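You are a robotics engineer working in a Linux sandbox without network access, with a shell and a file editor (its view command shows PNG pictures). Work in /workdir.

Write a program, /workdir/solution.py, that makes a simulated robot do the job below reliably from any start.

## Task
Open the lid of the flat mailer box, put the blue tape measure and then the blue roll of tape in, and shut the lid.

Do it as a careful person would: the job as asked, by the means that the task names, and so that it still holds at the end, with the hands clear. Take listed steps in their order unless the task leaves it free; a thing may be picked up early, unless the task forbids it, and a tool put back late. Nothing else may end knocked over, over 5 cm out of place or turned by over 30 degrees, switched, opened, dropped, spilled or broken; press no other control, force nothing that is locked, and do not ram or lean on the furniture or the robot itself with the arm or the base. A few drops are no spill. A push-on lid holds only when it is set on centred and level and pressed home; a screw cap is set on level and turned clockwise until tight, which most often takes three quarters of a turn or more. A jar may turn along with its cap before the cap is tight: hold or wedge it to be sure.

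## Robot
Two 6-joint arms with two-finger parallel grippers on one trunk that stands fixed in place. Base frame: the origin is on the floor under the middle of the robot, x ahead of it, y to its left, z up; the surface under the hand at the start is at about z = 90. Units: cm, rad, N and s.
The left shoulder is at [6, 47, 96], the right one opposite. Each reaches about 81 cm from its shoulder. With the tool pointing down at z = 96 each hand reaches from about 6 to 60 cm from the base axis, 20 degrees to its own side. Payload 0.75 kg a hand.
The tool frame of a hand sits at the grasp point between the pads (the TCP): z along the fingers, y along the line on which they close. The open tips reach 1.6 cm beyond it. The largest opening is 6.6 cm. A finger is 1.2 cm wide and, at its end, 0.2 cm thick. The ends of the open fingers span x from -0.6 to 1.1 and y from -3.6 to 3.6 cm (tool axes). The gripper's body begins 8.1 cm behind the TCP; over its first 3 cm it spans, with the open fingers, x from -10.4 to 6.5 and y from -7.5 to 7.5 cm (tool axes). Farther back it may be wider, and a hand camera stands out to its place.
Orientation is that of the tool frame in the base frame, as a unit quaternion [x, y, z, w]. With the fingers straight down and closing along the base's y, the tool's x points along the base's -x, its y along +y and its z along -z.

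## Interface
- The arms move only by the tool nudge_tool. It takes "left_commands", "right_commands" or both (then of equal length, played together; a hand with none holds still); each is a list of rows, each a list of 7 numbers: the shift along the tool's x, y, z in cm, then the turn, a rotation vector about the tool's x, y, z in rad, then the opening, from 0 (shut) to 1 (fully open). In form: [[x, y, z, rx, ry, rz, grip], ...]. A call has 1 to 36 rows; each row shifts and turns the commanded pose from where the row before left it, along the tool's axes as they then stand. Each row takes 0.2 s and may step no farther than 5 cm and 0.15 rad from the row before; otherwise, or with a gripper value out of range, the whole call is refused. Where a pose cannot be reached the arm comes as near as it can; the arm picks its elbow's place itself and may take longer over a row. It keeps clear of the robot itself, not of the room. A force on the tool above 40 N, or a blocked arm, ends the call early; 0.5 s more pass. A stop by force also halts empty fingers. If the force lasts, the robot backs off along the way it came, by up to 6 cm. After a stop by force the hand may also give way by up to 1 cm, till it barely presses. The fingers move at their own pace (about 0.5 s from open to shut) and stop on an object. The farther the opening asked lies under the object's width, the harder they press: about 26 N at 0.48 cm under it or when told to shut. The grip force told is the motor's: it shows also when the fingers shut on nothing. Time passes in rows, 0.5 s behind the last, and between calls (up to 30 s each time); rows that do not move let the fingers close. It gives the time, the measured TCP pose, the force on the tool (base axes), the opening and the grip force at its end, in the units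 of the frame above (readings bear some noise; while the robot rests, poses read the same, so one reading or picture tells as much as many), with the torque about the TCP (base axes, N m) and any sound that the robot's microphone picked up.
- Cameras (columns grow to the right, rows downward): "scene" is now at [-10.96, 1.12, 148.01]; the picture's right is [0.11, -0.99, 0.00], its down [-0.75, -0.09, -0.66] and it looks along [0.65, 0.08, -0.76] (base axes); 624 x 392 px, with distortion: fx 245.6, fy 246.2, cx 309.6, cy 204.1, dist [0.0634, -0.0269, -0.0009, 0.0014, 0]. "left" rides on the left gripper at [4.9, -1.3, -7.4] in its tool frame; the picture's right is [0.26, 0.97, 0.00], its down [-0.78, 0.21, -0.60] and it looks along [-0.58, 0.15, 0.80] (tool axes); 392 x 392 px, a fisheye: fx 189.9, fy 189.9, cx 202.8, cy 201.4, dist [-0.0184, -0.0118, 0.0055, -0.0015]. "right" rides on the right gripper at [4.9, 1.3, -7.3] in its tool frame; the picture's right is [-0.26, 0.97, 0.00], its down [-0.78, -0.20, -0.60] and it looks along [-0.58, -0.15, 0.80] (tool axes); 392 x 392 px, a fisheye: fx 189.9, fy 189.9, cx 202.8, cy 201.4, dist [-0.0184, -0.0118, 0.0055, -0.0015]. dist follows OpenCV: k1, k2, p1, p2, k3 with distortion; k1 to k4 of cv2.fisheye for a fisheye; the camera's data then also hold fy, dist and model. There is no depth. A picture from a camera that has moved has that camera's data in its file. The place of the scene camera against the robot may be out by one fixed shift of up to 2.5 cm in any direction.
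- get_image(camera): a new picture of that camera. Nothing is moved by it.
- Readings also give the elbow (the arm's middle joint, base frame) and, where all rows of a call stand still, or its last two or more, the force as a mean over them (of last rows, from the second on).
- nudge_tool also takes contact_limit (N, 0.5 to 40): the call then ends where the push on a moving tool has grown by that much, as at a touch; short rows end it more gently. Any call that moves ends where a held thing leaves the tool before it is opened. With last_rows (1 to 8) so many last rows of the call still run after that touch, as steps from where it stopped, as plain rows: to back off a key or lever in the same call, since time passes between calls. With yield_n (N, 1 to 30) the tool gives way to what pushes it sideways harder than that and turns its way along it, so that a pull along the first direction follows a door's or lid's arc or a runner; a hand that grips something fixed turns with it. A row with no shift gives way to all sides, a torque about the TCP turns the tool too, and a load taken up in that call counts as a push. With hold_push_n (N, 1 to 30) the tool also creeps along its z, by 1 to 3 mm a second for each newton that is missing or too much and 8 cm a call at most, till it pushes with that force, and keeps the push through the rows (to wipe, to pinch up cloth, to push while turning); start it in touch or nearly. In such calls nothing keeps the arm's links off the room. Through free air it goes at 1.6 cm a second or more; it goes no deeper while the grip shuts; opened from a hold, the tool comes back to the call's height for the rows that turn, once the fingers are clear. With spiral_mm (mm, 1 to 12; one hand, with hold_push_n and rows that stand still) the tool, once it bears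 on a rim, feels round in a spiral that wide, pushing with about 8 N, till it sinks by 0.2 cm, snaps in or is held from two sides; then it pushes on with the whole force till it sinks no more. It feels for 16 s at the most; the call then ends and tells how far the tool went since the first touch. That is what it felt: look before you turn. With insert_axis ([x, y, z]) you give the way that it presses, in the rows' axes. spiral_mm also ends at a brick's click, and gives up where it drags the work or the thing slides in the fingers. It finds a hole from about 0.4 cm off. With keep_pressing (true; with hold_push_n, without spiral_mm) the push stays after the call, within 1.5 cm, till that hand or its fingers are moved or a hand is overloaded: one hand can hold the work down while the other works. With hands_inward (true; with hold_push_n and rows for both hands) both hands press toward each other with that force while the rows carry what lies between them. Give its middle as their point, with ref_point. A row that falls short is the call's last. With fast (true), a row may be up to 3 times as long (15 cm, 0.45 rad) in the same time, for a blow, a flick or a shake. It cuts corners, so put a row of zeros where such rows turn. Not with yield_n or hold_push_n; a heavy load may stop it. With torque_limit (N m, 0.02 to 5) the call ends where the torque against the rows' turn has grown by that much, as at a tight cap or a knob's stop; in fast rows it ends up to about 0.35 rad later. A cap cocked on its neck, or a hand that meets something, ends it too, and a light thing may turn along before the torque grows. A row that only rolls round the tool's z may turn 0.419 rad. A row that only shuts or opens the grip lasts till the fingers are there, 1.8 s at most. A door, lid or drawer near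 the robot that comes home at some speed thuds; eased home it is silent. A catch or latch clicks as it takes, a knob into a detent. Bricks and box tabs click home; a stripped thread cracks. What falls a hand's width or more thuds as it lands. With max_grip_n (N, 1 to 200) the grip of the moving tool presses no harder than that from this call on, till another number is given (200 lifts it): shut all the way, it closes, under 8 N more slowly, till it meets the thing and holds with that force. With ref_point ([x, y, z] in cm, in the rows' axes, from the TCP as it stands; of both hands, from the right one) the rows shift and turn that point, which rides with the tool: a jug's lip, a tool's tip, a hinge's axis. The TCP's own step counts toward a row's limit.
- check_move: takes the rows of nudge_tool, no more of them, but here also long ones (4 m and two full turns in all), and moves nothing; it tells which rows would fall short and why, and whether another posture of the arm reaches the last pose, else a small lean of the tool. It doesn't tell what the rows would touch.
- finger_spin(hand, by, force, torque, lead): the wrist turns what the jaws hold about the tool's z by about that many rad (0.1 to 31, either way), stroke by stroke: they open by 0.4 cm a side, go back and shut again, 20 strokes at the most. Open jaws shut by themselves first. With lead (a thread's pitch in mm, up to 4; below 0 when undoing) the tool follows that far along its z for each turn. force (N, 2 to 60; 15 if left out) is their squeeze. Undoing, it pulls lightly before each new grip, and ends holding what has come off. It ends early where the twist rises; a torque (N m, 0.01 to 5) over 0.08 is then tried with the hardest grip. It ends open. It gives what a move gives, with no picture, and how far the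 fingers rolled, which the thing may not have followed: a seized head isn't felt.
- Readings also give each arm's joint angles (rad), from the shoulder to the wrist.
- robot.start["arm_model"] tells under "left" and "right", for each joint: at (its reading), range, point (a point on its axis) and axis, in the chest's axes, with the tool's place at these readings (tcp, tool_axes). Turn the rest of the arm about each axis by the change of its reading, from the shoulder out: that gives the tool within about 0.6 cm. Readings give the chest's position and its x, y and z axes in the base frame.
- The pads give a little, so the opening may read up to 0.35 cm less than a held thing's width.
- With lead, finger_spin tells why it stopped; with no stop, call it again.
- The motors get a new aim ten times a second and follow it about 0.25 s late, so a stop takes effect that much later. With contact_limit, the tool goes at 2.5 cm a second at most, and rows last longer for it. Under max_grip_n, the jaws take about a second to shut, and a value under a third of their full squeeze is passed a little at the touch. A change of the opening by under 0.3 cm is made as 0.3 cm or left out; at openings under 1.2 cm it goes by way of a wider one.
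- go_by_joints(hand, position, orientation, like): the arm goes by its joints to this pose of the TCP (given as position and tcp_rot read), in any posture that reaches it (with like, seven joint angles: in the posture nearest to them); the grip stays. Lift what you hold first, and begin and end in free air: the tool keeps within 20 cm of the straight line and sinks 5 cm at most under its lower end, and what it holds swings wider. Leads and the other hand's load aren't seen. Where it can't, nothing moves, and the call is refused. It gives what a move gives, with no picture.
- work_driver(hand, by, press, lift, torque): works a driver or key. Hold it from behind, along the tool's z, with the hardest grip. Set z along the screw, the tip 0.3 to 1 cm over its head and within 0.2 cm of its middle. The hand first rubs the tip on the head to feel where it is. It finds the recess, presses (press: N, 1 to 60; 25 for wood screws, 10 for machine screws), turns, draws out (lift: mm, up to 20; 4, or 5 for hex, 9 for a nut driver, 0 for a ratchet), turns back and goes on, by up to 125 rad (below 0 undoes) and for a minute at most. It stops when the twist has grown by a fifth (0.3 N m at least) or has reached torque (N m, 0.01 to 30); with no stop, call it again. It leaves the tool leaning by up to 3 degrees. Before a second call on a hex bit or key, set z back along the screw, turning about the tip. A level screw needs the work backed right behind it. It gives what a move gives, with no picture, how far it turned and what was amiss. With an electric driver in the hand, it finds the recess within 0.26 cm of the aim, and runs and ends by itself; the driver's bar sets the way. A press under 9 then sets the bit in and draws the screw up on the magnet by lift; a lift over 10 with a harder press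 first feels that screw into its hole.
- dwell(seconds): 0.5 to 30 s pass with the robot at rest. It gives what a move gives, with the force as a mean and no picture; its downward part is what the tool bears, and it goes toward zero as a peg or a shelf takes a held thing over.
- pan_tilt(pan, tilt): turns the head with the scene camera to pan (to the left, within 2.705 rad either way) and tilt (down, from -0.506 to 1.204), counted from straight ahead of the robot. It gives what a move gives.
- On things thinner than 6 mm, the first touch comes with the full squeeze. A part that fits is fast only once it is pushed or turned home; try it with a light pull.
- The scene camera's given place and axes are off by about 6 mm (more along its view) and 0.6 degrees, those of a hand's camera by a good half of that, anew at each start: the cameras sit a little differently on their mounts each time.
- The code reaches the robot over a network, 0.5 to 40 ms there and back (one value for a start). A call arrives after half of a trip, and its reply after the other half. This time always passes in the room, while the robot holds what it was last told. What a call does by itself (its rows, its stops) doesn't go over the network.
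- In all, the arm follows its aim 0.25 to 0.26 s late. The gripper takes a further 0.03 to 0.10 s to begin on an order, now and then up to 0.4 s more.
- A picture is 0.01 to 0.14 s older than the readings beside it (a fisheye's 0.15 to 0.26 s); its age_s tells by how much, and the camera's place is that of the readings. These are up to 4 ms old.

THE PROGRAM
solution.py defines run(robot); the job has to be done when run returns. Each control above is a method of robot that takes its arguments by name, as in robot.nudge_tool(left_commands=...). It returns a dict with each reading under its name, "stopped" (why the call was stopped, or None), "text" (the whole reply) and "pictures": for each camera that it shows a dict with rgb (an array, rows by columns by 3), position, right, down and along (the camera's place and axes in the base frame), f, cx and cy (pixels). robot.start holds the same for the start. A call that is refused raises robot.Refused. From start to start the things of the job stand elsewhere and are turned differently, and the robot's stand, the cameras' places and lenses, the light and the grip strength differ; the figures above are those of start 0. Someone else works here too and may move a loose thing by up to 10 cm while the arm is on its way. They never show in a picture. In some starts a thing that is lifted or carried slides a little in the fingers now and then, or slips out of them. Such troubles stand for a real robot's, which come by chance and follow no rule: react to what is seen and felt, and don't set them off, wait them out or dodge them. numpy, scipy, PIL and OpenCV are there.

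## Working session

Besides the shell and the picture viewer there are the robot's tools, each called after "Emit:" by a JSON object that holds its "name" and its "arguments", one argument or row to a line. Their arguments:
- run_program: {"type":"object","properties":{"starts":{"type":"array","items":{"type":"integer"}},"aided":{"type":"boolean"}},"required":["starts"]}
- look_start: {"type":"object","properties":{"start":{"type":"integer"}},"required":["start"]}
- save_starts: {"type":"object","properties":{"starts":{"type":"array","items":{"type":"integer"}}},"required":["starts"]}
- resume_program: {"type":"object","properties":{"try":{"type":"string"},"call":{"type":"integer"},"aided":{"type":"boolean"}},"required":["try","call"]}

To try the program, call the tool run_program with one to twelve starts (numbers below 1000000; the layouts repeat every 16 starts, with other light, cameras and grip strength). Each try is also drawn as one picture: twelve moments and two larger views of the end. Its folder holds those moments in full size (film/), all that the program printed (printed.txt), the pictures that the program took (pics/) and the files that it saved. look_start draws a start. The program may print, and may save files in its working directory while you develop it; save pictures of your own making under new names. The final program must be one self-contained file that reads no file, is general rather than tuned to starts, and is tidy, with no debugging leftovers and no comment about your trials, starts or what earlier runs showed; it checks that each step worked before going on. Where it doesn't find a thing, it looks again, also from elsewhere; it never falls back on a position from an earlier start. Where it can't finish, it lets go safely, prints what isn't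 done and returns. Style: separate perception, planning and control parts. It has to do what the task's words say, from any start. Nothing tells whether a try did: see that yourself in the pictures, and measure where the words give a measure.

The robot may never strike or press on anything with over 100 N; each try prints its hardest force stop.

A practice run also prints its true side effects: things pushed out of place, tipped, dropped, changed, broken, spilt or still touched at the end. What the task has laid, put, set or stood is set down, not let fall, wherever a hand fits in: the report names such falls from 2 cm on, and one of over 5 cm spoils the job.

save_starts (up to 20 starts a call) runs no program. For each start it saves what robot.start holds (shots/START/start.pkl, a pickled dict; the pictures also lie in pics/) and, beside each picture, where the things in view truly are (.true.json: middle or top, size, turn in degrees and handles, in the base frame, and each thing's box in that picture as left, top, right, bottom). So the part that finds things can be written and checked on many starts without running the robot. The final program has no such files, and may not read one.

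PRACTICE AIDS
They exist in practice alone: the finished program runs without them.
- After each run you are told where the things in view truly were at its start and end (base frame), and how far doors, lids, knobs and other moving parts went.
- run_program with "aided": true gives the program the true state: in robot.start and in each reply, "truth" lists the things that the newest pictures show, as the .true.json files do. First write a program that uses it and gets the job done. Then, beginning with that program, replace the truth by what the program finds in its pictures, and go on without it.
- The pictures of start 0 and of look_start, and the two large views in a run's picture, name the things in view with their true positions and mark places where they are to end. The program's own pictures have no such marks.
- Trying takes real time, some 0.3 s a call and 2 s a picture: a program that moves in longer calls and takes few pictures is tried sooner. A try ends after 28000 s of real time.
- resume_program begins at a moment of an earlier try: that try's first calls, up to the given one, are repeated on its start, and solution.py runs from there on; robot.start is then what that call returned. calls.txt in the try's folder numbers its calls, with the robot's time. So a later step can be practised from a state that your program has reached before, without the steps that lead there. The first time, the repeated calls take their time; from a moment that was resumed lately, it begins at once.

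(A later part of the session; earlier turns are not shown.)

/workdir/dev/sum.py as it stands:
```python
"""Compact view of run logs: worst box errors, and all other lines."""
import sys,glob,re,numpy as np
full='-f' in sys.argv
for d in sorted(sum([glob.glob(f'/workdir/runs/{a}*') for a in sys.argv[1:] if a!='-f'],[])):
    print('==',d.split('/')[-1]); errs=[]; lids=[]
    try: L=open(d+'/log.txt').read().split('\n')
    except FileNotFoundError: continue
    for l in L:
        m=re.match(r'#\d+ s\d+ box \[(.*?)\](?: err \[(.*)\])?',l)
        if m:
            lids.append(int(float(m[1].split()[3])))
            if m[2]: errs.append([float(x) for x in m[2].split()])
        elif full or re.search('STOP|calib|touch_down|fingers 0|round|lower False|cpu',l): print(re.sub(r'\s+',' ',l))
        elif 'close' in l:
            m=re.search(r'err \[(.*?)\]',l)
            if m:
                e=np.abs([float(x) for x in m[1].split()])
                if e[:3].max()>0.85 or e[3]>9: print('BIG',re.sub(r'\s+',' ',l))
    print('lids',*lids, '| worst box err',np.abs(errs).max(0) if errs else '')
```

Emit:
{"name": "run_program", "arguments": {
  "starts": [2,8,12],
  "aided": true
}}

```text
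start 2: the program ran to its end; ended at 252 s after 108 calls; force stops 0; side effects: none; picture: runs/009_start2/film.png
truly, at the start (base frame, cm): white-lined mailer box lid middle [41.1, -12.3, 99.0], turned to -0.0 degrees (shut 0.0, open 150.0); tape measure middle [45.4, 20.0, 93.3], turned -146.0 degrees; white-lined mailer box middle [41.1, -12.3, 94.4], turned 85.0 degrees; insulating tape roll middle [32.8, 19.5, 90.9], turned -123.0 degrees; cable reel fourth socket flap middle [61.8, 59.4, 106.4], turned to 0.0 degrees (shut 0.0, open 95.0); staple gun lever middle [59.8, 30.6, 103.2], turned to -0.0 degrees (shut 0.0, open 22.0); cable reel first socket flap middle [65.4, 55.3, 109.6], turned to 0.0 degrees (shut 0.0, open 95.0); cable reel third socket flap middle [63.8, 57.0, 100.9], turned to -0.0 degrees (shut 0.0, open 95.0); tape gun middle [47.6, -74.9, 93.3], turned -86.0 degrees; cable reel second socket flap middle [67.5, 53.0, 104.1], turned to -0.0 degrees (shut 0.0, open 95.0); staple gun middle [59.5, 28.6, 96.1], turned -99.0 degrees; tape gun tape roll middle [54.8, -68.8, 92.8], turned to 0.1 degrees (shut 0.0, open 360.0); white-lined mailer box end flap middle [31.5, 11.9, 94.6], turned to 43.0 degrees (shut 0.0, open 120.0); order box long front flap middle [65.4, -25.0, 104.6], turned to 108.0 degrees (shut 0.0, open 190.0); cable reel drum middle [70.4, 61.3, 105.2], turned to 0.0 degrees (shut 0.0, open 360.0); tape gun middle [68.8, -53.6, 93.3], turned -112.0 degrees
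truly, at the end (base frame, cm): white-lined mailer box lid middle [39.9, -12.3, 99.0], turned to -0.0 degrees (shut 0.0, open 150.0); tape measure middle [45.6, -2.6, 93.7], turned 123.0 degrees; white-lined mailer box middle [39.9, -12.3, 94.4], turned 88.0 degrees; insulating tape roll middle [36.9, -3.1, 91.3], turned -108.0 degrees; cable reel fourth socket flap middle [61.8, 59.4, 106.4], turned to 0.0 degrees (shut 0.0, open 95.0); marker cap middle [47.8, -91.0, 91.0], turned -84.0 degrees; tape gun middle [47.6, -74.9, 93.3], turned -86.0 degrees; staple gun lever middle [59.8, 30.6, 103.2], turned to -0.0 degrees (shut 0.0, open 22.0); cable reel first socket flap middle [65.4, 55.3, 109.6], turned to 0.0 degrees (shut 0.0, open 95.0); cable reel third socket flap middle [63.8, 57.0, 100.9], turned to -0.0 degrees (shut 0.0, open 95.0); tape gun pressure roller middle [52.0, -80.3, 93.6], turned to -0.0 degrees (shut 0.0, open 360.0); cable reel second socket flap middle [67.5, 53.0, 104.1], turned to -0.0 degrees (shut 0.0, open 95.0); staple gun middle [59.5, 28.6, 96.1], turned -99.0 degrees; marker pen middle [53.2, -90.4, 90.8], turned -84.0 degrees; white-lined mailer box end flap middle [29.0, 11.4, 94.6], turned to 43.0 degrees (shut 0.0, open 120.0); sachet middle [41.4, -116.4, 90.8]
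truly, parts that move: white-lined mailer box lid turns from 0 (shut) to 150 (open) degrees: -0 at the start, -0 to 150 on the way, -0 at the end; cable reel fourth socket flap turns from 0 (shut) to 95 (open) degrees: 0 at the start, 0 to 0 on the way, 0 at the end; staple gun lever turns from 0 (shut) to 22 (open) degrees: -0 at the start, -0 to -0 on the way, -0 at the end; cable reel first socket flap turns from 0 (shut) to 95 (open) degrees: 0 at the start, 0 to 0 on the way, 0 at the end; cable reel third socket flap turns from 0 (shut) to 95 (open) degrees: -0 at the start, -0 to -0 on the way, -0 at the end; cable reel second socket flap turns from 0 (shut) to 95 (open) degrees: -0 at the start, -0 to -0 on the way, -0 at the end; tape gun tape roll turns from 0 (shut) to 360 (open) degrees: 0.1 at the start, 0.1 to 0.1 on the way, 0.1 at the end; white-lined mailer box end flap turns from 0 (shut) to 120 (open) degrees: 43 at the start, 43 to 43 on the way, 43 at the end
Done: both things are in the box, and its lid is shut.

start 8: the program ran to its end; ended at 192 s after 95 calls; force stops 0; side effects: none; picture: runs/009_start8/film.png
truly, at the start (base frame, cm): white-lined mailer box lid middle [44.0, -18.3, 99.0], turned to -0.0 degrees (shut 0.0, open 150.0); tape measure middle [39.1, 36.6, 93.3], turned -33.0 degrees; white-lined mailer box middle [44.0, -18.3, 94.4], turned -90.0 degrees; insulating tape roll middle [32.6, 18.1, 90.9], turned 61.0 degrees; white-lined mailer box end flap middle [55.6, -41.5, 94.6], turned to 43.0 degrees (shut 0.0, open 120.0); cable reel fourth socket flap middle [61.8, 54.4, 106.4], turned to 0.0 degrees (shut 0.0, open 95.0); cable reel first socket flap middle [65.4, 50.3, 109.6], turned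 to 0.0 degrees (shut 0.0, open 95.0); cable reel third socket flap middle [63.8, 52.0, 100.9], turned to -0.0 degrees (shut 0.0, open 95.0); staple gun lever middle [59.8, 25.6, 103.2], turned to -0.0 degrees (shut 0.0, open 22.0); cable reel second socket flap middle [67.5, 48.0, 104.1], turned to -0.0 degrees (shut 0.0, open 95.0); order box long front flap middle [65.4, -30.0, 104.6], turned to 108.0 degrees (shut 0.0, open 190.0); staple gun middle [59.5, 23.6, 96.1], turned -99.0 degrees; cable reel drum middle [70.4, 56.3, 105.2], turned to 0.0 degrees (shut 0.0, open 360.0); tape gun middle [47.6, -79.9, 93.3], turned -86.0 degrees; tape gun tape roll middle [54.8, -73.8, 92.8], turned to 0.1 degrees (shut 0.0, open 360.0)
truly, at the end (base frame, cm): white-lined mailer box lid middle [44.0, -18.3, 99.0], turned to -0.0 degrees (shut 0.0, open 150.0); tape measure middle [34.8, -11.1, 93.7], turned -104.0 degrees; white-lined mailer box middle [44.0, -18.3, 94.4], turned -90.0 degrees; insulating tape roll middle [45.6, -9.6, 91.3], turned 2.0 degrees; white-lined mailer box end flap middle [55.6, -41.6, 94.6], turned to 43.0 degrees (shut 0.0, open 120.0); cable reel fourth socket flap middle [61.8, 54.4, 106.4], turned to 0.0 degrees (shut 0.0, open 95.0); cable reel first socket flap middle [65.4, 50.3, 109.6], turned to 0.0 degrees (shut 0.0, open 95.0); cable reel third socket flap middle [63.8, 52.0, 100.9], turned to -0.0 degrees (shut 0.0, open 95.0); staple gun lever middle [59.8, 25.6, 103.2], turned to -0.0 degrees (shut 0.0, open 22.0); cable reel second socket flap middle [67.5, 48.0, 104.1], turned to -0.0 degrees (shut 0.0, open 95.0); order box long front flap middle [65.4, -30.0, 104.6], turned to 108.0 degrees (shut 0.0, open 190.0); staple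 gun middle [59.5, 23.6, 96.1], turned -99.0 degrees; cable reel drum middle [70.4, 56.3, 105.2], turned to 0.0 degrees (shut 0.0, open 360.0); tape gun middle [47.6, -79.9, 93.3], turned -86.0 degrees; tape gun tape roll middle [54.8, -73.8, 92.8], turned to 0.1 degrees (shut 0.0, open 360.0); tape gun middle [68.8, -58.6, 93.3], turned -112.0 degrees
truly, parts that move: white-lined mailer box lid turns from 0 (shut) to 150 (open) degrees: -0 at the start, -0 to 112.3 on the way, -0 at the end; white-lined mailer box end flap turns from 0 (shut) to 120 (open) degrees: 43 at the start, 43 to 43 on the way, 43 at the end; cable reel fourth socket flap turns from 0 (shut) to 95 (open) degrees: 0 at the start, 0 to 0 on the way, 0 at the end; cable reel first socket flap turns from 0 (shut) to 95 (open) degrees: 0 at the start, 0 to 0 on the way, 0 at the end; cable reel third socket flap turns from 0 (shut) to 95 (open) degrees: -0 at the start, -0 to -0 on the way, -0 at the end; staple gun lever turns from 0 (shut) to 22 (open) degrees: -0 at the start, -0 to -0 on the way, -0 at the end; cable reel second socket flap turns from 0 (shut) to 95 (open) degrees: -0 at the start, -0 to -0 on the way, -0 at the end; order box long front flap turns from 0 (shut) to 190 (open) degrees: 108 at the start, 108 to 108 on the way, 108 at the end
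Done: both things are in the box, and its lid is shut.

start 12: the program ran to its end; ended at 590 s after 209 calls; force stops 0; side effects: none; picture: runs/009_start12/film.png
truly, at the start (base frame, cm): white-lined mailer box lid middle [37.7, -12.8, 99.0], turned to -0.0 degrees (shut 0.0, open 150.0); tape measure middle [27.1, 16.0, 93.3], turned -125.0 degrees; white-lined mailer box middle [37.7, -12.8, 94.4], turned 85.0 degrees; insulating tape roll middle [42.3, 15.4, 90.9], turned 114.0 degrees; cable reel fourth socket flap middle [56.8, 59.4, 106.4], turned to 0.0 degrees (shut 0.0, open 95.0); cable reel first socket flap middle [60.4, 55.3, 109.6], turned to 0.0 degrees (shut 0.0, open 95.0); staple gun lever middle [54.8, 30.6, 103.2], turned to -0.0 degrees (shut 0.0, open 22.0); cable reel third socket flap middle [58.8, 57.0, 100.9], turned to -0.0 degrees (shut 0.0, open 95.0); cable reel second socket flap middle [62.5, 53.0, 104.1], turned to -0.0 degrees (shut 0.0, open 95.0); staple gun middle [54.5, 28.6, 96.1], turned -99.0 degrees; tape gun middle [42.6, -74.9, 93.3], turned -86.0 degrees; tape gun tape roll middle [49.8, -68.8, 92.8], turned to 0.1 degrees (shut 0.0, open 360.0); order box long front flap middle [60.4, -25.0, 104.6], turned to 108.0 degrees (shut 0.0, open 190.0); cable reel drum middle [65.4, 61.3, 105.2], turned to 0.0 degrees (shut 0.0, open 360.0); tape gun middle [63.8, -53.6, 93.3], turned -112.0 degrees; white-lined mailer box end flap middle [28.3, 11.5, 94.6], turned to 43.0 degrees (shut 0.0, open 120.0)
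truly, at the end (base frame, cm): white-lined mailer box lid middle [36.8, -12.6, 99.0], turned to -0.0 degrees (shut 0.0, open 150.0); tape measure middle [31.3, -4.2, 93.7], turned -87.0 degrees; white-lined mailer box middle [36.8, -12.6, 94.4], turned 87.0 degrees; insulating tape roll middle [43.5, -3.4, 91.3], turned 98.0 degrees; cable reel fourth socket flap middle [56.8, 59.4, 106.4], turned to 0.0 degrees (shut 0.0, open 95.0); marker cap middle [42.8, -91.0, 91.0], turned -84.0 degrees; tape gun middle [42.6, -74.9, 93.3], turned -86.0 degrees; cable reel first socket flap middle [60.4, 55.3, 109.6], turned to 0.0 degrees (shut 0.0, open 95.0); staple gun lever middle [54.8, 30.6, 103.2], turned to -0.0 degrees (shut 0.0, open 22.0); sachet middle [42.8, -99.5, 90.8]; tape gun pressure roller middle [47.0, -80.3, 93.6], turned to -0.0 degrees (shut 0.0, open 360.0); cable reel third socket flap middle [58.8, 57.0, 100.9], turned to -0.0 degrees (shut 0.0, open 95.0); cable reel second socket flap middle [62.5, 53.0, 104.1], turned to -0.0 degrees (shut 0.0, open 95.0); marker pen middle [48.2, -90.4, 90.8], turned -84.0 degrees; staple gun middle [54.5, 28.6, 96.1], turned -99.0 degrees; sachet middle [36.4, -116.4, 90.8]
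truly, parts that move: white-lined mailer box lid turns from 0 (shut) to 150 (open) degrees: -0 at the start, -0 to 150 on the way, -0 at the end; cable reel fourth socket flap turns from 0 (shut) to 95 (open) degrees: 0 at the start, 0 to 0 on the way, 0 at the end; cable reel first socket flap turns from 0 (shut) to 95 (open) degrees: 0 at the start, 0 to 0 on the way, 0 at the end; staple gun lever turns from 0 (shut) to 22 (open) degrees: -0 at the start, -0 to -0 on the way, -0 at the end; cable reel third socket flap turns from 0 (shut) to 95 (open) degrees: -0 at the start, -0 to -0 on the way, -0 at the end; cable reel second socket flap turns from 0 (shut) to 95 (open) degrees: -0 at the start, -0 to -0 on the way, -0 at the end; tape gun tape roll turns from 0 (shut) to 360 (open) degrees: 0.1 at the start, 0.1 to 0.1 on the way, 0.1 at the end; order box long front flap turns from 0 (shut) to 190 (open) degrees: 108 at the start, 108 to 108 on the way, 108 at the end
Trying the tape measure again: the tape measure does not stay where it is.
Trying the tape measure again: the tape measure does not stay where it is.
Trying the tape measure again: the tape measure does not stay where it is.
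Trying the tape measure again: the tape measure does not stay where it is.
Trying the tape measure again: the left hand was stopped: stopped in row 22 (left hand): the held thing left the tool; the commanded pose is now the measured one.
Done: both things are in the box, and its lid is shut.
```

```bash
cd /workdir; ls; ls runs | tail -20; cat build.sh; wc -l src/*.py; cd dev; python sum.py -f 009_start12 | head -200
```

```text
build.sh
dev
pics
runs
shots
solution.py
src
src_v0
start0
002_start0
003_start8
004_start1
004_start8
005_start12
005_start14
005_start17
005_start3
006_start0
006_start1
007_start12
007_start2
007_start3
007_start8
009_start12
009_start2
009_start8
#!/bin/bash
# usage: build.sh [dev]
cd /workdir; cat src/*.py > solution.py; [ "$1" = dev ] && cat dev/log.py >> solution.py; python -c "import ast;ast.parse(open('solution.py').read())" && wc -l solution.py
  112 src/a_head.py
  202 src/b_models.py
  323 src/c_see.py
  398 src/d_plan.py
  134 src/e_control.py
  343 src/f_job.py
 1512 total
== 009_start12
#2 s0 find_box [ 39.4 -13.3 -5.7 0. ] err [ 1.7 -0.5 -0.7 0. ] offset [ 0. 0. -0.2]
#3 s1 survey roll [44.2 15.2 90. 0. ] err [ 1.9 -0.2 0. 0. ] tape [28.8 15.9 90. 53.9] err [ 1.7 -0.1 0. -1.1]
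#6 s2 calibrate True [ 38.1 -12.6 -5.7 0. ] err [ 0.4 0.2 -0.7 0. ] offset [-1.4 0.7 -0.2]
#10 s4 survey roll [42.8 15.9 90. 0. ] err [0.5 0.5 0. 0. ] tape [27.4 16.6 90. 54. ] err [ 0.3 0.6 0. -1. ]
#18 s6 forked left 20.5 [13.2 6. 6. -1.2 -1.2 -1.2 -1.2 -1.2 -1.2 -1.2 -1.2 -1.2 -1.2] [10. 10. 10. 10. 10. 10. 10. 10. 10. 10. 10. 10. 20.]
#34 s14 survey roll [42.8 15.9 90. 0. ] err [0.5 0.5 0. 0. ] tape [27.4 16.6 90. 55.3] err [0.3 0.6 0. 0.3]
#37 s15 close tapeL [ 25.5 14.4 90.3 -181.1] err [ -1.6 -1.6 0.3 -56.1] hand [ 28.9 18.5 104.6]
#40 s16 close tape [26.1 16.4 90. 53. ] err [-1. 0.4 -0. -2. ] hand [ 31.8 14.4 101.7]
#43 s17 close tapeL [25.8 13.8 90.4 81.5] err [-1.3 -2.2 0.4 26.5] hand [ 28.3 19.3 103.5]
#46 s18 close tape [26.6 15.8 90.1 53.4] err [-0.5 -0.2 0.1 -1.6] hand [ 26.9 20.1 101.3]
#47 s18 fingers 6.6 6.6 at [ 26.8 20.1 101.2] lean 27
#51 s20 survey roll [42.8 15.9 90. 0. ] err [0.5 0.5 0. 0. ] tape [27.5 16.6 90. 53.6] err [ 0.4 0.6 0. -1.4]
#54 s21 close tapeL [ 25.5 14.3 90.3 -181.8] err [ -1.6 -1.7 0.3 -56.8] hand [ 28.9 18.5 104.5]
#57 s22 close tape [26.6 16.2 90.2 61. ] err [-0.5 0.2 0.2 6. ] hand [ 31.8 14.3 101.8]
#60 s23 close tape [26.1 15.9 90.3 45.4] err [-1. -0.1 0.3 -9.6] hand [ 28.2 18.7 104.2]
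#63 s24 close tapeL [ 23.9 12. 90.4 135. ] err [-3.2 -4. 0.4 80. ] hand [ 28.7 18.9 104.3]
#64 s24 fingers 6.6 6.6 at [ 28.8 18.9 104.2] lean 43
#69 s26 survey roll [42.8 15.8 90. 0. ] err [0.5 0.4 0. 0. ] tape [27.6 16.6 90. 52.2] err [ 0.5 0.6 0. -2.8]
#72 s27 close tapeL [25.3 14.4 90.2 82.6] err [-1.8 -1.6 0.2 27.6] hand [ 29.2 18.6 104.9]
#75 s28 close tape [26.7 15.7 90. 51.9] err [-0.4 -0.3 -0. -3.1] hand [ 26.1 20.5 101.4]
#78 s29 close tapeL [ 25.7 14.1 90.5 -186.2] err [ -1.4 -1.9 0.5 -61.2] hand [ 28.5 18.7 104.2]
#81 s30 close tape [26.6 16.3 90.3 59.4] err [-0.5 0.3 0.3 4.4] hand [ 31.9 13.6 101.9]
#82 s30 fingers 6.6 6.6 at [ 31.9 13.6 101.9] lean 28
#87 s32 survey roll [42.8 15.9 90. 0. ] err [0.5 0.5 0. 0. ] tape [27.4 16.6 90. 55.2] err [0.3 0.6 0. 0.2]
#90 s33 close tapeL [ 25.5 14.3 90.3 -182.7] err [ -1.6 -1.7 0.3 -57.7] hand [ 28.7 18.6 104.6]
#93 s34 close tape [26.7 16.1 90.3 62.3] err [-0.4 0.1 0.3 7.3] hand [ 31.5 14.2 101.8]
#96 s35 close tape [26.4 15.9 90.3 48.1] err [-0.7 -0.1 0.3 -6.9] hand [ 28.1 18.8 104.2]
#100 s36 close tapeL [ 26.1 15.1 90.4 -180.3] err [ -1. -0.9 0.4 -55.3] hand [ 27.2 16.9 100.2]
#103 s37 close tape [26.2 16.4 90.1 52.8] err [-0.9 0.4 0.1 -2.2] hand [ 32. 15.1 102. ]
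#104 s37 fingers 6.6 6.6 at [ 32. 15.1 101.9] lean 28
#109 s39 survey roll [42.8 15.9 90. 0. ] err [0.5 0.5 0. 0. ] tape [27.4 16.6 90. 55.2] err [0.3 0.6 0. 0.2]
#112 s40 close tape [26.4 16. 90.2 53.5] err [-0.7 -0. 0.2 -1.5] hand [ 28.7 18.8 104.6]
#116 s41 close tape [26.6 16.2 90.3 51.5] err [-0.5 0.2 0.3 -3.5] hand [ 27.1 16.9 100.2]
#120 s41 lower True [ 0.3 -0.2 0.6] [ 1.7 -2.1 7.2]
#123 s41 fingers 0 3.2 at [27.4 17. 95.3] lean 20
 #126 STOP stopped in row 22 (left hand): the held thing left the tool; the commanded pose is now the measured one 
#127 s42 fingers 6.6 6.58 at [ 26.9 28.5 108.8] lean 11
#131 s44 survey tape [ 26.8 30.3 90. -57.7] err [0.3 0.7 0. 0.3] roll [42.8 15.9 90. 0. ] err [0.5 0.5 0. 0. ]
#134 s45 close tape [ 26.1 29.7 90.1 -58. ] err [-0.4 0.1 0.1 -0. ] hand [ 26.3 31.2 104.3]
#138 s46 close tape [ 26.2 29.7 90.2 -57.7] err [-0.3 0.1 0.2 0.3] hand [ 26. 29.8 100.1]
#140 s46 lower True [ 0.1 -0.1 0.2] [-0.2 -0.6 8.2]
#142 s46 fingers 0 3.17 at [26.2 29.7 95.2] lean 21
#149 s47 touch_down [ 0.4 -0.3 0.6] aim [ 0. 0. -0.5] [ 8.9 -13.3 18.1]
#150 s47 fingers 5.25 5.28 at [31.6 -3.3 95.3] lean 20
#153 s48 close tape [ 31.4 -3.4 90.5 -86.6] err [0. 0.8 0.1 0.4] hand [ 31.5 -3.2 104.5]
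#157 s50 survey roll [42.8 15.9 90. 0. ] err [0.5 0.5 0. 0. ]
#160 s51 close roll [42.1 16. 89.8 0. ] err [-0.2 0.6 -0.2 0. ] hand [ 40. 18.8 100.2]
#164 s52 close roll [42.4 15.9 89.7 0. ] err [ 0.1 0.5 -0.3 0. ] hand [40.4 17.7 95. ]
#168 s52 lower True [ 0.3 -0.3 0.6] [ 2.7 -2.2 7.8]
#173 s52 fingers 0 5.62 at [42.3 16.3 92. ] lean 28
#182 s53 touch_down [ 0.5 -0.4 -0.4] aim [ 0. 0. -1.9] [ 8.8 -11.3 16.3]
#183 s53 fingers 6.6 6.58 at [43.8 -2.2 92. ] lean 29
#186 s54 close roll [ 43.7 -2.7 90.3 -17.7] err [ 0.2 0.7 -0.1 0. ] hand [43.6 -2. 98.5]
#187 s54 fingers 6.6 6.6 at [43.6 -2. 98.5] lean 26
#195 s56 forked left 20.5 [-1.2 -1.2 -1.2 -1.2 -1.2 -1.2 -1.2 -1.2 -1.2 -1.2 6. 6. 6. ] [20. 20. 10. 10. 10. 10. 10. 10. 10. 10. 10. 10. 10.]
cpu 238

lids 0 0 0 16 49 84 125 150 150 150 150 150 150 150 150 150 150 150 150 150 150 131 98 59 19 0 0 | worst box err [0.4 0.4 0.7 3.4]
```

```bash
cd /workdir; cat src/a_head.py src/b_models.py
```

```text
"""Open the flat mailer box, put the tape measure and then the roll of tape in, and shut it.

The box has no wall at one end. A hand slides its open fingers round the lid's edge there, like a
fork, and swings the lid. If the other hand does the packing, the first one keeps the lid up;
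otherwise it lays the lid right back and takes it up again afterwards.

Parts: geometry, models, perception, planning, control, the job.
Lengths are in cm, angles in rad; a pose is a 4 x 4 matrix, and most functions take stacks of them.
"""
import itertools
from dataclasses import dataclass, field, replace

import cv2
import numpy as np
from scipy import ndimage, optimize
from scipy.spatial.transform import Rotation

# ======================================================================================
# Geometry
# ======================================================================================

X, Y, Z = np.eye(3)
DEG = np.pi / 180


def shift(x=0.0, y=0.0, z=0.0):
    """Pose that only translates."""
    offset = np.stack(np.broadcast_arrays(x, y, z), -1)
    pose = np.tile(np.eye(4), offset.shape[:-1] + (1, 1))
    pose[..., :3, 3] = offset
    return pose


def twist(vector):
    """Pose that only rotates, by a rotation vector."""
    vector = np.asarray(vector, float)
    pose = np.tile(np.eye(4), vector.shape[:-1] + (1, 1))
    matrices = Rotation.from_rotvec(vector.reshape(-1, 3)).as_matrix()
    pose[..., :3, :3] = matrices.reshape(vector.shape[:-1] + (3, 3))
    return pose


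def turn(axis, angle):
    return twist(np.multiply.outer(angle, axis))


def rotation_vector(pose):
    return Rotation.from_matrix(pose[..., :3, :3]).as_rotvec()


def origin(pose):
    return pose[..., :3, 3]


def transform(pose, points):
    """Points (n, 3) given in the pose's frame, as (..., n, 3) in the outer frame."""
    return points @ np.swapaxes(pose[..., :3, :3], -1, -2) + pose[..., None, :3, 3]


def to_local(pose, points):
    return (points - origin(pose)) @ pose[:3, :3]


def length(vectors):
    return np.linalg.norm(vectors, axis=-1)


def unit(vectors):
    return vectors / np.maximum(length(vectors), 1e-9)[..., None]


def dot(a, b):
    return np.sum(a * b, -1)


def wrap(angle):
    return (angle + np.pi) % (2 * np.pi) - np.pi


def ramp(values, zero, one):
    """0 at zero, 1 at one, and no more or less beyond them."""
    return np.clip((values - zero) / (one - zero), 0, 1)


def grid(*axes):
    """All combinations of the values, as one flat array for each axis."""
    return [a.ravel() for a in np.meshgrid(*axes, indexing="ij")]


DOWN = turn(Y, np.pi)


@dataclass
class Block:
    """A cuboid that spans low..high in the frame of its pose."""
    pose: np.ndarray
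    low: tuple
    high: tuple

    def distance(self, points):
        local = to_local(self.pose, points)
        beyond = np.maximum(np.array(self.low) - local, local - np.array(self.high))
        return length(np.maximum(beyond, 0)) + np.minimum(beyond.max(-1), 0)

    def corners(self):
        return transform(self.pose, np.array(list(itertools.product(*zip(self.low, self.high)))))


class Trouble(Exception):
    """A step cannot be done."""


# ======================================================================================
# Models of the box, the things and the hand
# ======================================================================================

BENCH_Z, BENCH_FRONT, LEFT_HANDS_LIMIT = 90.0, 20.0, -30.0
HALF_DEPTH, HALF_LENGTH, WALL_HEIGHT, CARD = 14.5, 21.0, 8.8, 0.4
FLAP_LENGTH, FLAP_ANGLE = 7.0, 43 * DEG
LID_STOP = 150 * DEG

# What a surface looks like. DARK is black or blue, a HOLE is anything but blue.
NOTHING, BROWN, WHITE, DARK, BLUE, DARK_BLUE, HOLE, WOOD = range(8)


def cuboid(xs, ys, zs):
    return np.column_stack(grid(xs, ys, zs)).astype(float)


@dataclass
class Box:
    """The mailer box. Its x runs from the hinge to the front wall, its y to the open end."""
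    x: float
    y: float
    heading: float
    lid: float = 0.0
    z: float = BENCH_Z

    def pose(self):
        return shift(self.x, self.y, self.z) @ turn(Z, self.heading)

    def lid_pose(self, angle):
        """The lid's frame: x from the hinge to the free edge, z out of its outer face."""
        return self.pose() @ shift(-HALF_DEPTH, 0, WALL_HEIGHT + CARD / 2) @ turn(Y, -angle)

    def lid_block(self, half_thickness=CARD / 2):
        return Block(self.lid_pose(self.lid), (0, -HALF_LENGTH, -half_thickness),
                     (2 * HALF_DEPTH, HALF_LENGTH, half_thickness))

    def flap_block(self):
        root = shift(0.3 - HALF_DEPTH, HALF_LENGTH - 0.3) @ turn(Z, FLAP_ANGLE)
        return Block(self.pose() @ root, (0, -CARD / 2, 0.5), (FLAP_LENGTH, CARD / 2, WALL_HEIGHT))

    def wall_blocks(self):
        """Hinge wall, front wall and the closed end."""
        d, l, h, pose = HALF_DEPTH, HALF_LENGTH, WALL_HEIGHT, self.pose()
        return [Block(pose, (-d, -l, 0), (CARD - d, l, h)), Block(pose, (d - CARD, -l, 0), (d, l, h)),
                Block(pose, (-d, -l, 0), (d, CARD - l, h))]

    def depth_inside(self, points):
        """How far points lie inside the outline of the box, seen from above."""
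        local = np.abs(to_local(self.pose(), points))
        return np.minimum(HALF_DEPTH - local[..., 0], HALF_LENGTH - local[..., 1])

    def holds(self, thing):
        return self.depth_inside(thing.middle()) > 1.5

    def is_near(self, other):
        return (np.hypot(self.x - other.x, self.y - other.y) < 2.5 and abs(self.heading - other.heading) < 6 * DEG
                and abs(self.lid - other.lid) < 10 * DEG)

    def patches(self, eye):
        """Convex patches (points, look) as an eye above the box sees them, from back to front."""
        pose = self.pose()
        x, y, _ = to_local(pose, eye)
        walls = list(zip(self.wall_blocks(), (x < -HALF_DEPTH, x > HALF_DEPTH, y < -HALF_LENGTH), (WHITE, WHITE, BROWN)))
        floor = cuboid((-HALF_DEPTH, HALF_DEPTH), (-HALF_LENGTH, HALF_LENGTH), (CARD,))
        return ([(transform(pose, floor), WHITE)]
                + [(wall.corners(), lining) for wall, from_outside, lining in walls if not from_outside]
                + [(self.flap_block().corners(), WHITE)]
                + [(wall.corners(), BROWN) for wall, from_outside, _ in walls if from_outside]
                + [(self.lid_block().corners(), BROWN)])


@dataclass(frozen=True, eq=False)
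class Shape:
    """A thing in one way of resting: what it looks like, and how it is to be gripped."""
    name: str
    faces: tuple          # (points, look, normal) from back to front; with a normal, seen from that side only
    hull: np.ndarray
    yaws: np.ndarray      # the yaws at which it looks different
    least_blue: float     # square cm of blue that show from any side
    width: float          # between the fingers
    grip_yaws: tuple
    grip_shifts: tuple    # of the fingers from its middle
    tip_height: float     # of the fingertips over its foot
    run_in: float         # the fingers come down this far short of their place, and slide in from there
    openings: tuple

    @property
    def height(self):
        return self.hull[:, 2].max()


def arc(radius, count, end=2 * np.pi):
    angles = np.linspace(0, end, count, endpoint=end < 2 * np.pi)
    return radius * np.column_stack([np.cos(angles), np.sin(angles)])


def prism(outline, *levels):
    return np.array([(x, y, z) for z in levels for x, y in outline])


def placed(faces, pose):
    return tuple((transform(pose, points), look, None if normal is None else pose[:3, :3] @ normal)
                 for points, look, normal in faces)


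def roll_body(pose):
    """Faces and hull of the roll: a blue ring round a card core."""
    hull = prism(arc(2.75, 16), -0.95, 0.95)
    holes = [(prism(arc(1.9, 16), 0.95 * side), HOLE, side * Z) for side in (-1, 1)]
    return placed([(hull, DARK_BLUE, None), *holes], pose), transform(pose, hull)


def measure_body(pose):
    """Faces and hull of the tape measure: a black D with blue side discs and, on either shoulder, a blue button."""
    outline = np.vstack([arc(3.5, 11, np.pi) - (0, 0.2), [(-3.5, -3.35), (3.5, -3.35)]])
    disc, label = (arc(radius, 12) + (0, 0.1) for radius in (2.8, 1.7))
    faces = [(prism(disc, -1.7, 1.7), DARK_BLUE, None), (prism(outline, -1.4, 1.4), DARK, None)]
    for side in (-1, 1):
        shoulder = shift(0, -0.2) @ turn(Z, side * 42 * DEG) @ turn(X, -np.pi / 2)
        faces += [(transform(shoulder, prism(arc(0.9, 8), 3.5)), DARK_BLUE, shoulder[:3, 2]),
                  (prism(disc, 1.4 * side, 1.7 * side), DARK_BLUE, side * Z), (prism(label, 1.7 * side), NOTHING, side * Z)]
    return placed(faces, pose), transform(pose, prism(outline, -1.65, 1.65))


EIGHTHS = np.arange(-4, 4) * np.pi / 8
ROLL = Shape("roll of tape", *roll_body(shift(z=0.95)), yaws=np.zeros(1), least_blue=2.0, width=5.5,
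             grip_yaws=np.arange(24) * 15 * DEG, grip_shifts=(0.0,), tip_height=0.45, run_in=2.2, openings=(6.6,))
MEASURE = Shape("tape measure", *measure_body(shift(z=3.35) @ turn(X, np.pi / 2)), yaws=EIGHTHS, least_blue=0.4,
                width=3.25, grip_yaws=(0, np.pi), grip_shifts=(0, -1, 1), tip_height=3.1, run_in=0, openings=(6.6, 5.4))
MEASURE_LYING = Shape("tape measure", *measure_body(shift(z=1.65)), yaws=2 * EIGHTHS, least_blue=2.5,
                      width=6.2, grip_yaws=(0, np.pi), grip_shifts=(-1.8,), tip_height=0.6, run_in=2.4, openings=(6.6,))
SHAPES = (MEASURE, MEASURE_LYING, ROLL)


@dataclass
class Thing:
    shape: Shape
    x: float
    y: float
    yaw: float = 0.0
    z: float = BENCH_Z

    @classmethod
    def at(cls, shape, pose):
        return cls(shape, pose[0, 3], pose[1, 3], np.arctan2(pose[1, 0], pose[0, 0]), pose[2, 3])

    def pose(self):
        return shift(self.x, self.y, self.z) @ turn(Z, self.yaw)

    def middle(self):
        return np.array([self.x, self.y, self.z + self.shape.height / 2])

    def block(self):
        return Block(self.pose(), self.shape.hull.min(0), self.shape.hull.max(0))

    def is_near(self, other):
        return (self.shape is other.shape and np.hypot(self.x - other.x, self.y - other.y) < 1.6
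                and abs(wrap(self.yaw - other.yaw)) < 15 * DEG)

    def patches(self, eye):
        return [(points, look) for points, look, normal in placed(self.shape.faces, self.pose())
                if normal is None or dot(normal, eye - points[0]) > 0]


FULL_OPENING, TIP_REACH, TIP_HALF_WIDTH, PAD_MIDDLE = 6.6, 1.6, 0.85, 0.25
FINGER_SECTIONS = ((1.25, 0.5, 0.35), (0.2, 0.75, 0.45), (-1.3, 1.0, 0.65), (-3.0, 1.25, 0.9),
                   (-5.0, 1.55, 1.2), (-7.0, 1.5, 1.3))
BODY_BALLS = np.array([(x, y, -9.7, 1.8) for x in (-0.8, 1.1) for y in (-6, -3, 0, 3, 6)]
                      + [(5.2, y, -7.9, 1.4) for y in (-1.3, 1.3)]
                      + [(-8.7, 0, -11.3, 3.1), (-5, 0, -12, 2.2), (3.3, 0, -9, 1.6),
                         (0, 0, -13.5, 3.2), (0, 0, -17, 3.5)])


def finger_balls(opening):
    """Balls (x, y, z, radius) in the tool frame that cover both fingers."""
    return np.array([(PAD_MIDDLE + k * spread, side * (opening / 2 + radius), z, radius)
                     for z, spread, radius in FINGER_SECTIONS for k in (-1, 0, 1) for side in (-1, 1)])


def hand_balls(opening):
    return np.vstack([finger_balls(opening), BODY_BALLS])


def placed_balls(pose, balls):
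    return np.column_stack([transform(pose, balls[:, :3]), balls[:, 3]])


@dataclass
class Fingertips:
    pose: np.ndarray
    opening: float

    def patches(self, eye):
        def section(side, z, half_width, thickness):
            return cuboid((PAD_MIDDLE - half_width, PAD_MIDDLE + half_width),
                          (side * self.opening / 2, side * (self.opening / 2 + thickness)), (z,))

        return [(transform(self.pose, np.vstack([section(side, TIP_REACH, 0.3, 0.15), section(side, -2.5, 1.6, 1.4)])), DARK)
                for side in (-1, 1)]
```

```bash
cd /workdir; cat src/f_job.py
```

```text
# ======================================================================================
# The job
# ======================================================================================

ORDER = (MEASURE.name, ROLL.name)
HEAD_POSES = ((0.0, 0.8), (0.4, 0.8), (-0.4, 0.8), (0.0, 1.05))
LID_HELD, LID_OPEN, LID_SHUT = 107 * DEG, 85 * DEG, 4 * DEG
OUT_OF_THE_WAY = shift(20, -88, 113) @ turn(Z, -70 * DEG) @ DOWN


class Watch:
    """Takes the pictures, and keeps up to date what is known of the bench."""

    def __init__(self, link, hands):
        self.link, self.hands = link, hands
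        self.offset, self.wood = np.zeros(3), {}
        self.box = self.overview = self.clutter = None
        self.things, self.in_overview, self.packed = {}, [], set()

    def wanted(self):
        return [name for name in ORDER if name not in self.packed]

    def view(self, camera):
        picture = self.link.picture(camera)
        if camera not in self.wood:
            self.wood[camera] = wood_colour(picture["rgb"])
        return View(picture, self.wood[camera], self.offset if camera == "scene" else 0)

    def scene_view(self):
        view = self.view("scene")
        for hand in self.hands:
            view.hide(hand.balls())
        return view

    def hand_view(self, hand):
        self.link.call("dwell", seconds=0.5)
        view = self.view(hand.side)
        view.hide(placed_balls(hand.pose(), finger_balls(hand.width())))
        view.cover([self.things[name] for name in self.packed])
        return view

    def turn_head(self, pan, tilt):
        self.link.call("pan_tilt", pan=pan, tilt=tilt)

    def find_box(self):
        for head_pose in HEAD_POSES:
            self.turn_head(*head_pose)
            box = find_shut_box(self.scene_view())
            if box:
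                self.offset[2] += BENCH_Z - box.z
                self.box = replace(box, z=BENCH_Z)
                return
        raise Trouble("the box is not to be seen")

    def calibrate(self, hand):
        """Corrects the scene camera's place by the fingertips that are shown to it. Returns whether it saw them."""
        error = camera_error(self.view("scene"), hand.pose(), hand.width())
        if error is not None:
            self.offset -= error
            self.box = replace(self.box, x=self.box.x - error[0], y=self.box.y - error[1])
        return error is not None

    def follow_box(self):
        for _ in range(2):
            box = track_box(self.scene_view(), self.box)
            if box:
                self.box = box
                return box
        raise Trouble("lost sight of the box")

    def survey(self):
        """Looks over the bench for the things that are still to pack, and for what else stands there."""
        view = self.overview = self.scene_view()
        self.things = {name: self.things[name] for name in self.packed}
        view.cover(self.things.values(), margin=5)
        self.in_overview = [sighting.thing for sighting in find_things(view, self.wanted()).values()]
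        self.note(self.in_overview)

    def note(self, things):
        self.things.update({thing.shape.name: thing for thing in things})
        self.clutter = Clutter(clutter_heights(self.overview, self.box, [*self.in_overview, *self.things.values()]))

    def look_round(self, hand):
        """Notes the wanted things that the hand's camera shows."""
        self.note([sighting.thing for sighting in find_things(self.hand_view(hand), self.wanted(), close=True).values()])

    def look_closely(self, hand, expected):
        """The thing as the hand's camera shows it, where it is expected or elsewhere."""
        name = expected.shape.name
        view = self.hand_view(hand)
        sighting = fit_thing(view, expected, close=True)
        other = find_things(view, self.wanted(), close=True).get(name)
        if other and (not sighting.fits() or other.score > 1.2 * sighting.score):
            sighting = other
        if not (sighting.fits() if self.box.holds(sighting.thing) else sighting.stands_out()):
            raise Trouble(f"the {name} is not where it was")
        self.note([sighting.thing])
        return sighting.thing

    def room(self, without=None, lid=True):
        """What is in a hand's way. Card behind the box looks like the bench, so that place is kept clear of anyway."""
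        box = self.box
        blocks = box.wall_blocks() + [box.flap_block()] + ([box.lid_block()] if lid else [])
        blocks.append(Block(shift(box.x, box.y, BENCH_Z), (20, -30, 0), (100, 25, 20)))
        return Room(blocks + [thing.block() for name, thing in self.things.items() if name != without], self.clutter)


class LidWork:
    """Opens and shuts the lid with the hand that is next to the box's open end."""

    def __init__(self, watch, hand, keeps_hold):
        self.watch, self.hand, self.keeps_hold = watch, hand, keeps_hold
        self.swing = None
        self.angle = 0.0

    def fork(self, end_angle, leave_at_end):
        """Slides the open fingers round the lid's edge."""
        watch, hand = self.watch, self.hand
        watch.follow_box()
        for _ in range(3):
            box = watch.box
            swing = plan_swing(hand.arm, watch.room(lid=False), box, end_angle, leave_at_end)
            hand.travel(watch.room(), backed_off(swing.poses(box, box.lid)))
            if watch.follow_box().is_near(box):
                self.swing, self.angle = swing, watch.box.lid
                hand.settle(backed_off(self.fork_pose()), 0.5)
                hand.settle(self.fork_pose(), 0.5)
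                return
        raise Trouble("the box does not stay where it is")

    def fork_pose(self):
        return self.swing.poses(self.watch.box, self.angle)

    def swing_to(self, end_angle):
        """Takes the lid along in stages, and follows the box if it slides."""
        angles = np.linspace(self.angle, end_angle, int(abs(end_angle - self.angle) / (3.5 * DEG)) + 2)[1:]
        for stage in np.array_split(angles, len(angles) // 9 + 1):
            self.hand.move(self.swing.poses(self.watch.box, stage))
            self.angle = stage[-1]
            if abs(self.watch.follow_box().lid - self.angle) > 25 * DEG:
                raise Trouble("the lid did not come along")

    def leave(self):
        if self.swing:
            self.swing = None
            self.hand.move(backed_off(self.hand.goal()), step=1.5)

    def bring_to(self, end_angle, leave_at_end, is_there):
        for _ in range(3):
            try:
                if not self.swing:
                    self.fork(end_angle, leave_at_end)
                self.swing_to(end_angle)
                if leave_at_end:
                    self.leave()
                if is_there(self.watch.follow_box().lid):
                    return
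            except Trouble as trouble:
                print(f"Trying the lid again: {trouble}.")
            self.leave()
        raise Trouble("the lid does not stay where it is put")

    def open(self):
        self.bring_to(LID_HELD if self.keeps_hold else LID_STOP, not self.keeps_hold, lambda angle: angle > LID_OPEN)

    def shut(self):
        self.bring_to(0.0, True, lambda angle: angle < LID_SHUT)


class Packing:
    """Takes things from the bench and sets them down in the open box."""

    def __init__(self, watch, hand):
        self.watch, self.hand = watch, hand

    def pack(self, name):
        for _ in range(6):
            try:
                thing = self.locate(name)
                if not self.watch.box.holds(thing):
                    thing = self.transfer(name)
                if self.watch.box.holds(thing):
                    self.watch.packed.add(name)
                    return
            except Trouble as trouble:
                print(f"Trying the {name} again: {trouble}.")
                self.withdraw()
        raise Trouble(f"the {name} could not be put in")

    def locate(self, name):
        """Looks for a thing with the scene camera, then from above with the hand's."""
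        watch, hand = self.watch, self.hand
        last_places = [watch.things[name].middle()] if name in watch.things else []
        last_places.append(origin(hand.pose()))
        hand.travel(watch.room(), hand.home)
        watch.follow_box()
        watch.survey()
        for point in last_places + search_points(watch.box):
            if name in watch.things:
                break
            pose = plan_look(hand.arm, watch.room(), point)
            if pose is not None:
                hand.travel(watch.room(), pose)
                watch.look_round(hand)
        if name not in watch.things:
            raise Trouble(f"the {name} is not to be seen")
        return watch.things[name]

    def transfer(self, name):
        """Brings a thing into the box, and returns it as it is seen afterwards."""
        watch, hand = self.watch, self.hand
        room = watch.room(without=name)
        extra_cost = hindrance(hand.arm, room, watch.box, ROLL) if name != ROLL.name else None
        grip = self.reach_for(name, extra_cost)
        thing = watch.things[name]
        self.grasp(thing, grip)
        try:
            place = self.set_down_in_box(thing.shape, grip, extra_cost)
        except Trouble:
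            if hand.holds(thing.shape):
                self.set_down(thing.shape, grip, thing.pose())
            raise
        hand.set_fingers(release_opening(thing.shape))
        hand.rise(10)
        return watch.look_closely(hand, Thing.at(thing.shape, place))

    def reach_for(self, name, extra_cost):
        """Brings the open fingers down beside a thing, with two looks at it on the way. Returns the grip."""
        watch, hand = self.watch, self.hand
        for _ in range(4):
            planned = watch.things[name]
            grip = plan_transfer(hand.arm, watch.room(without=name), watch.box, planned, extra_cost)
            hand.opening = grip.opening
            hand.travel(watch.room(), planned.pose() @ grip.stations[HOVER])
            thing = watch.look_closely(hand, planned)
            if thing.is_near(planned):
                hand.settle(thing.pose() @ grip.stations[OVER], 0.4)
                thing = watch.look_closely(hand, thing)
            if thing.is_near(planned):
                hand.settle(thing.pose() @ grip.stations[OVER], 0.25)
                if not hand.lower(thing.pose() @ grip.stations[BESIDE]):
                    raise Trouble("the fingers met something on their way down")
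                return grip
        raise Trouble(f"the {name} does not stay where it is")

    def grasp(self, thing, grip):
        hand, stations = self.hand, thing.pose() @ grip.stations
        if thing.shape.run_in:
            hand.settle(stations[BESIDE], 0.4)
            hand.move(stations[AROUND], step=0.75)
        hand.settle(stations[GRIPPING], 0.25)
        hand.set_fingers(0, max_grip_n=GRIP_FORCE)
        if not hand.holds(thing.shape):
            raise Trouble(f"the fingers closed to {hand.width():.1f} cm")

    def set_down_in_box(self, shape, grip, extra_cost):
        """Returns the place. If the hand comes to rest too high, it looks at the box again and tries once more."""
        watch, hand = self.watch, self.hand
        for _ in range(2):
            watch.follow_box()
            place, _ = plan_drop(hand.arm, watch.room(without=shape.name), watch.box, shape, grip.in_thing, extra_cost)
            if self.set_down(shape, grip, place) < 1.6:
                break
        return place

    def set_down(self, shape, grip, place):
        """Carries the held thing to a place and lowers it. Returns how far above it the hand came to rest."""
        hand, goal = self.hand, place @ grip.in_thing
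        hand.rise(2.5)
        hand.travel(self.watch.room(without=shape.name), shift(z=3) @ goal, load_balls(shape, grip.in_thing))
        hand.settle(shift(z=3) @ goal, 0.4, weights=(1, 1, 0))
        hand.touch_down(goal)
        if not hand.holds(shape):
            raise Trouble(f"the {shape.name} is no longer in the fingers")
        return hand.pose()[2, 3] - goal[2, 3]

    def withdraw(self):
        """Opens the fingers and takes the hand straight up, clear of the things."""
        self.hand.set_fingers(FULL_OPENING)
        self.hand.follow(shift(z=max(BENCH_Z + 13 - self.hand.pose()[2, 3], 0)) @ self.hand.goal(), step=1.2)


class Job:
    def __init__(self, robot):
        link = Link(robot)
        self.left, self.right = Hand(link, "left"), Hand(link, "right")
        self.watch = Watch(link, (self.left, self.right))
        self.packing = Packing(self.watch, self.left)
        self.lid = None

    def steps(self):
        return [("find the box", self.prepare), ("open the lid", lambda: self.lid.open()),
                *[(f"put the {name} in", lambda name=name: self.packing.pack(name)) for name in ORDER],
                ("shut the lid", self.shut)]

    def prepare(self):
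        """Finds the box, squares the scene camera with the hands and shares out the work."""
        watch, left = self.watch, self.left
        watch.find_box()
        watch.survey()
        for pose in plan_show(left.arm, watch.room(), watch.box, watch.overview.eye):
            left.travel(watch.room(), pose)
            if watch.calibrate(left):
                break
        else:
            raise Trouble("the scene camera does not show the fingertips")
        left.travel(watch.room(), left.home)
        watch.follow_box()
        watch.survey()
        if np.cos(watch.box.heading) > 0:
            self.right.move(between(self.right.goal(), OUT_OF_THE_WAY))
            self.lid = LidWork(watch, left, keeps_hold=False)
        else:
            self.lid = LidWork(watch, self.right, keeps_hold=True)

    def shut(self):
        self.left.set_fingers(FULL_OPENING)
        self.left.travel(self.watch.room(), self.left.home)
        self.lid.shut()

    def stand_clear(self):
        """Lowers the lid if a hand still keeps it up, and takes the hands away."""
        if self.lid and self.lid.swing:
            self.shut()
        if self.lid:
            for hand in (self.left, self.lid.hand):
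                hand.travel(self.watch.room(), hand.home)


def run(robot):
    job = Job(robot)
    steps = job.steps()
    try:
        while steps:
            steps[0][1]()
            steps.pop(0)
        print("Done: both things are in the box, and its lid is shut.")
    except Trouble as trouble:
        print(f"Stopped, as {trouble}. Not done: {', '.join(name for name, _ in steps)}.")
    try:
        job.stand_clear()
    except Trouble as trouble:
        print(f"The hands stay where they are, as {trouble}.")
```

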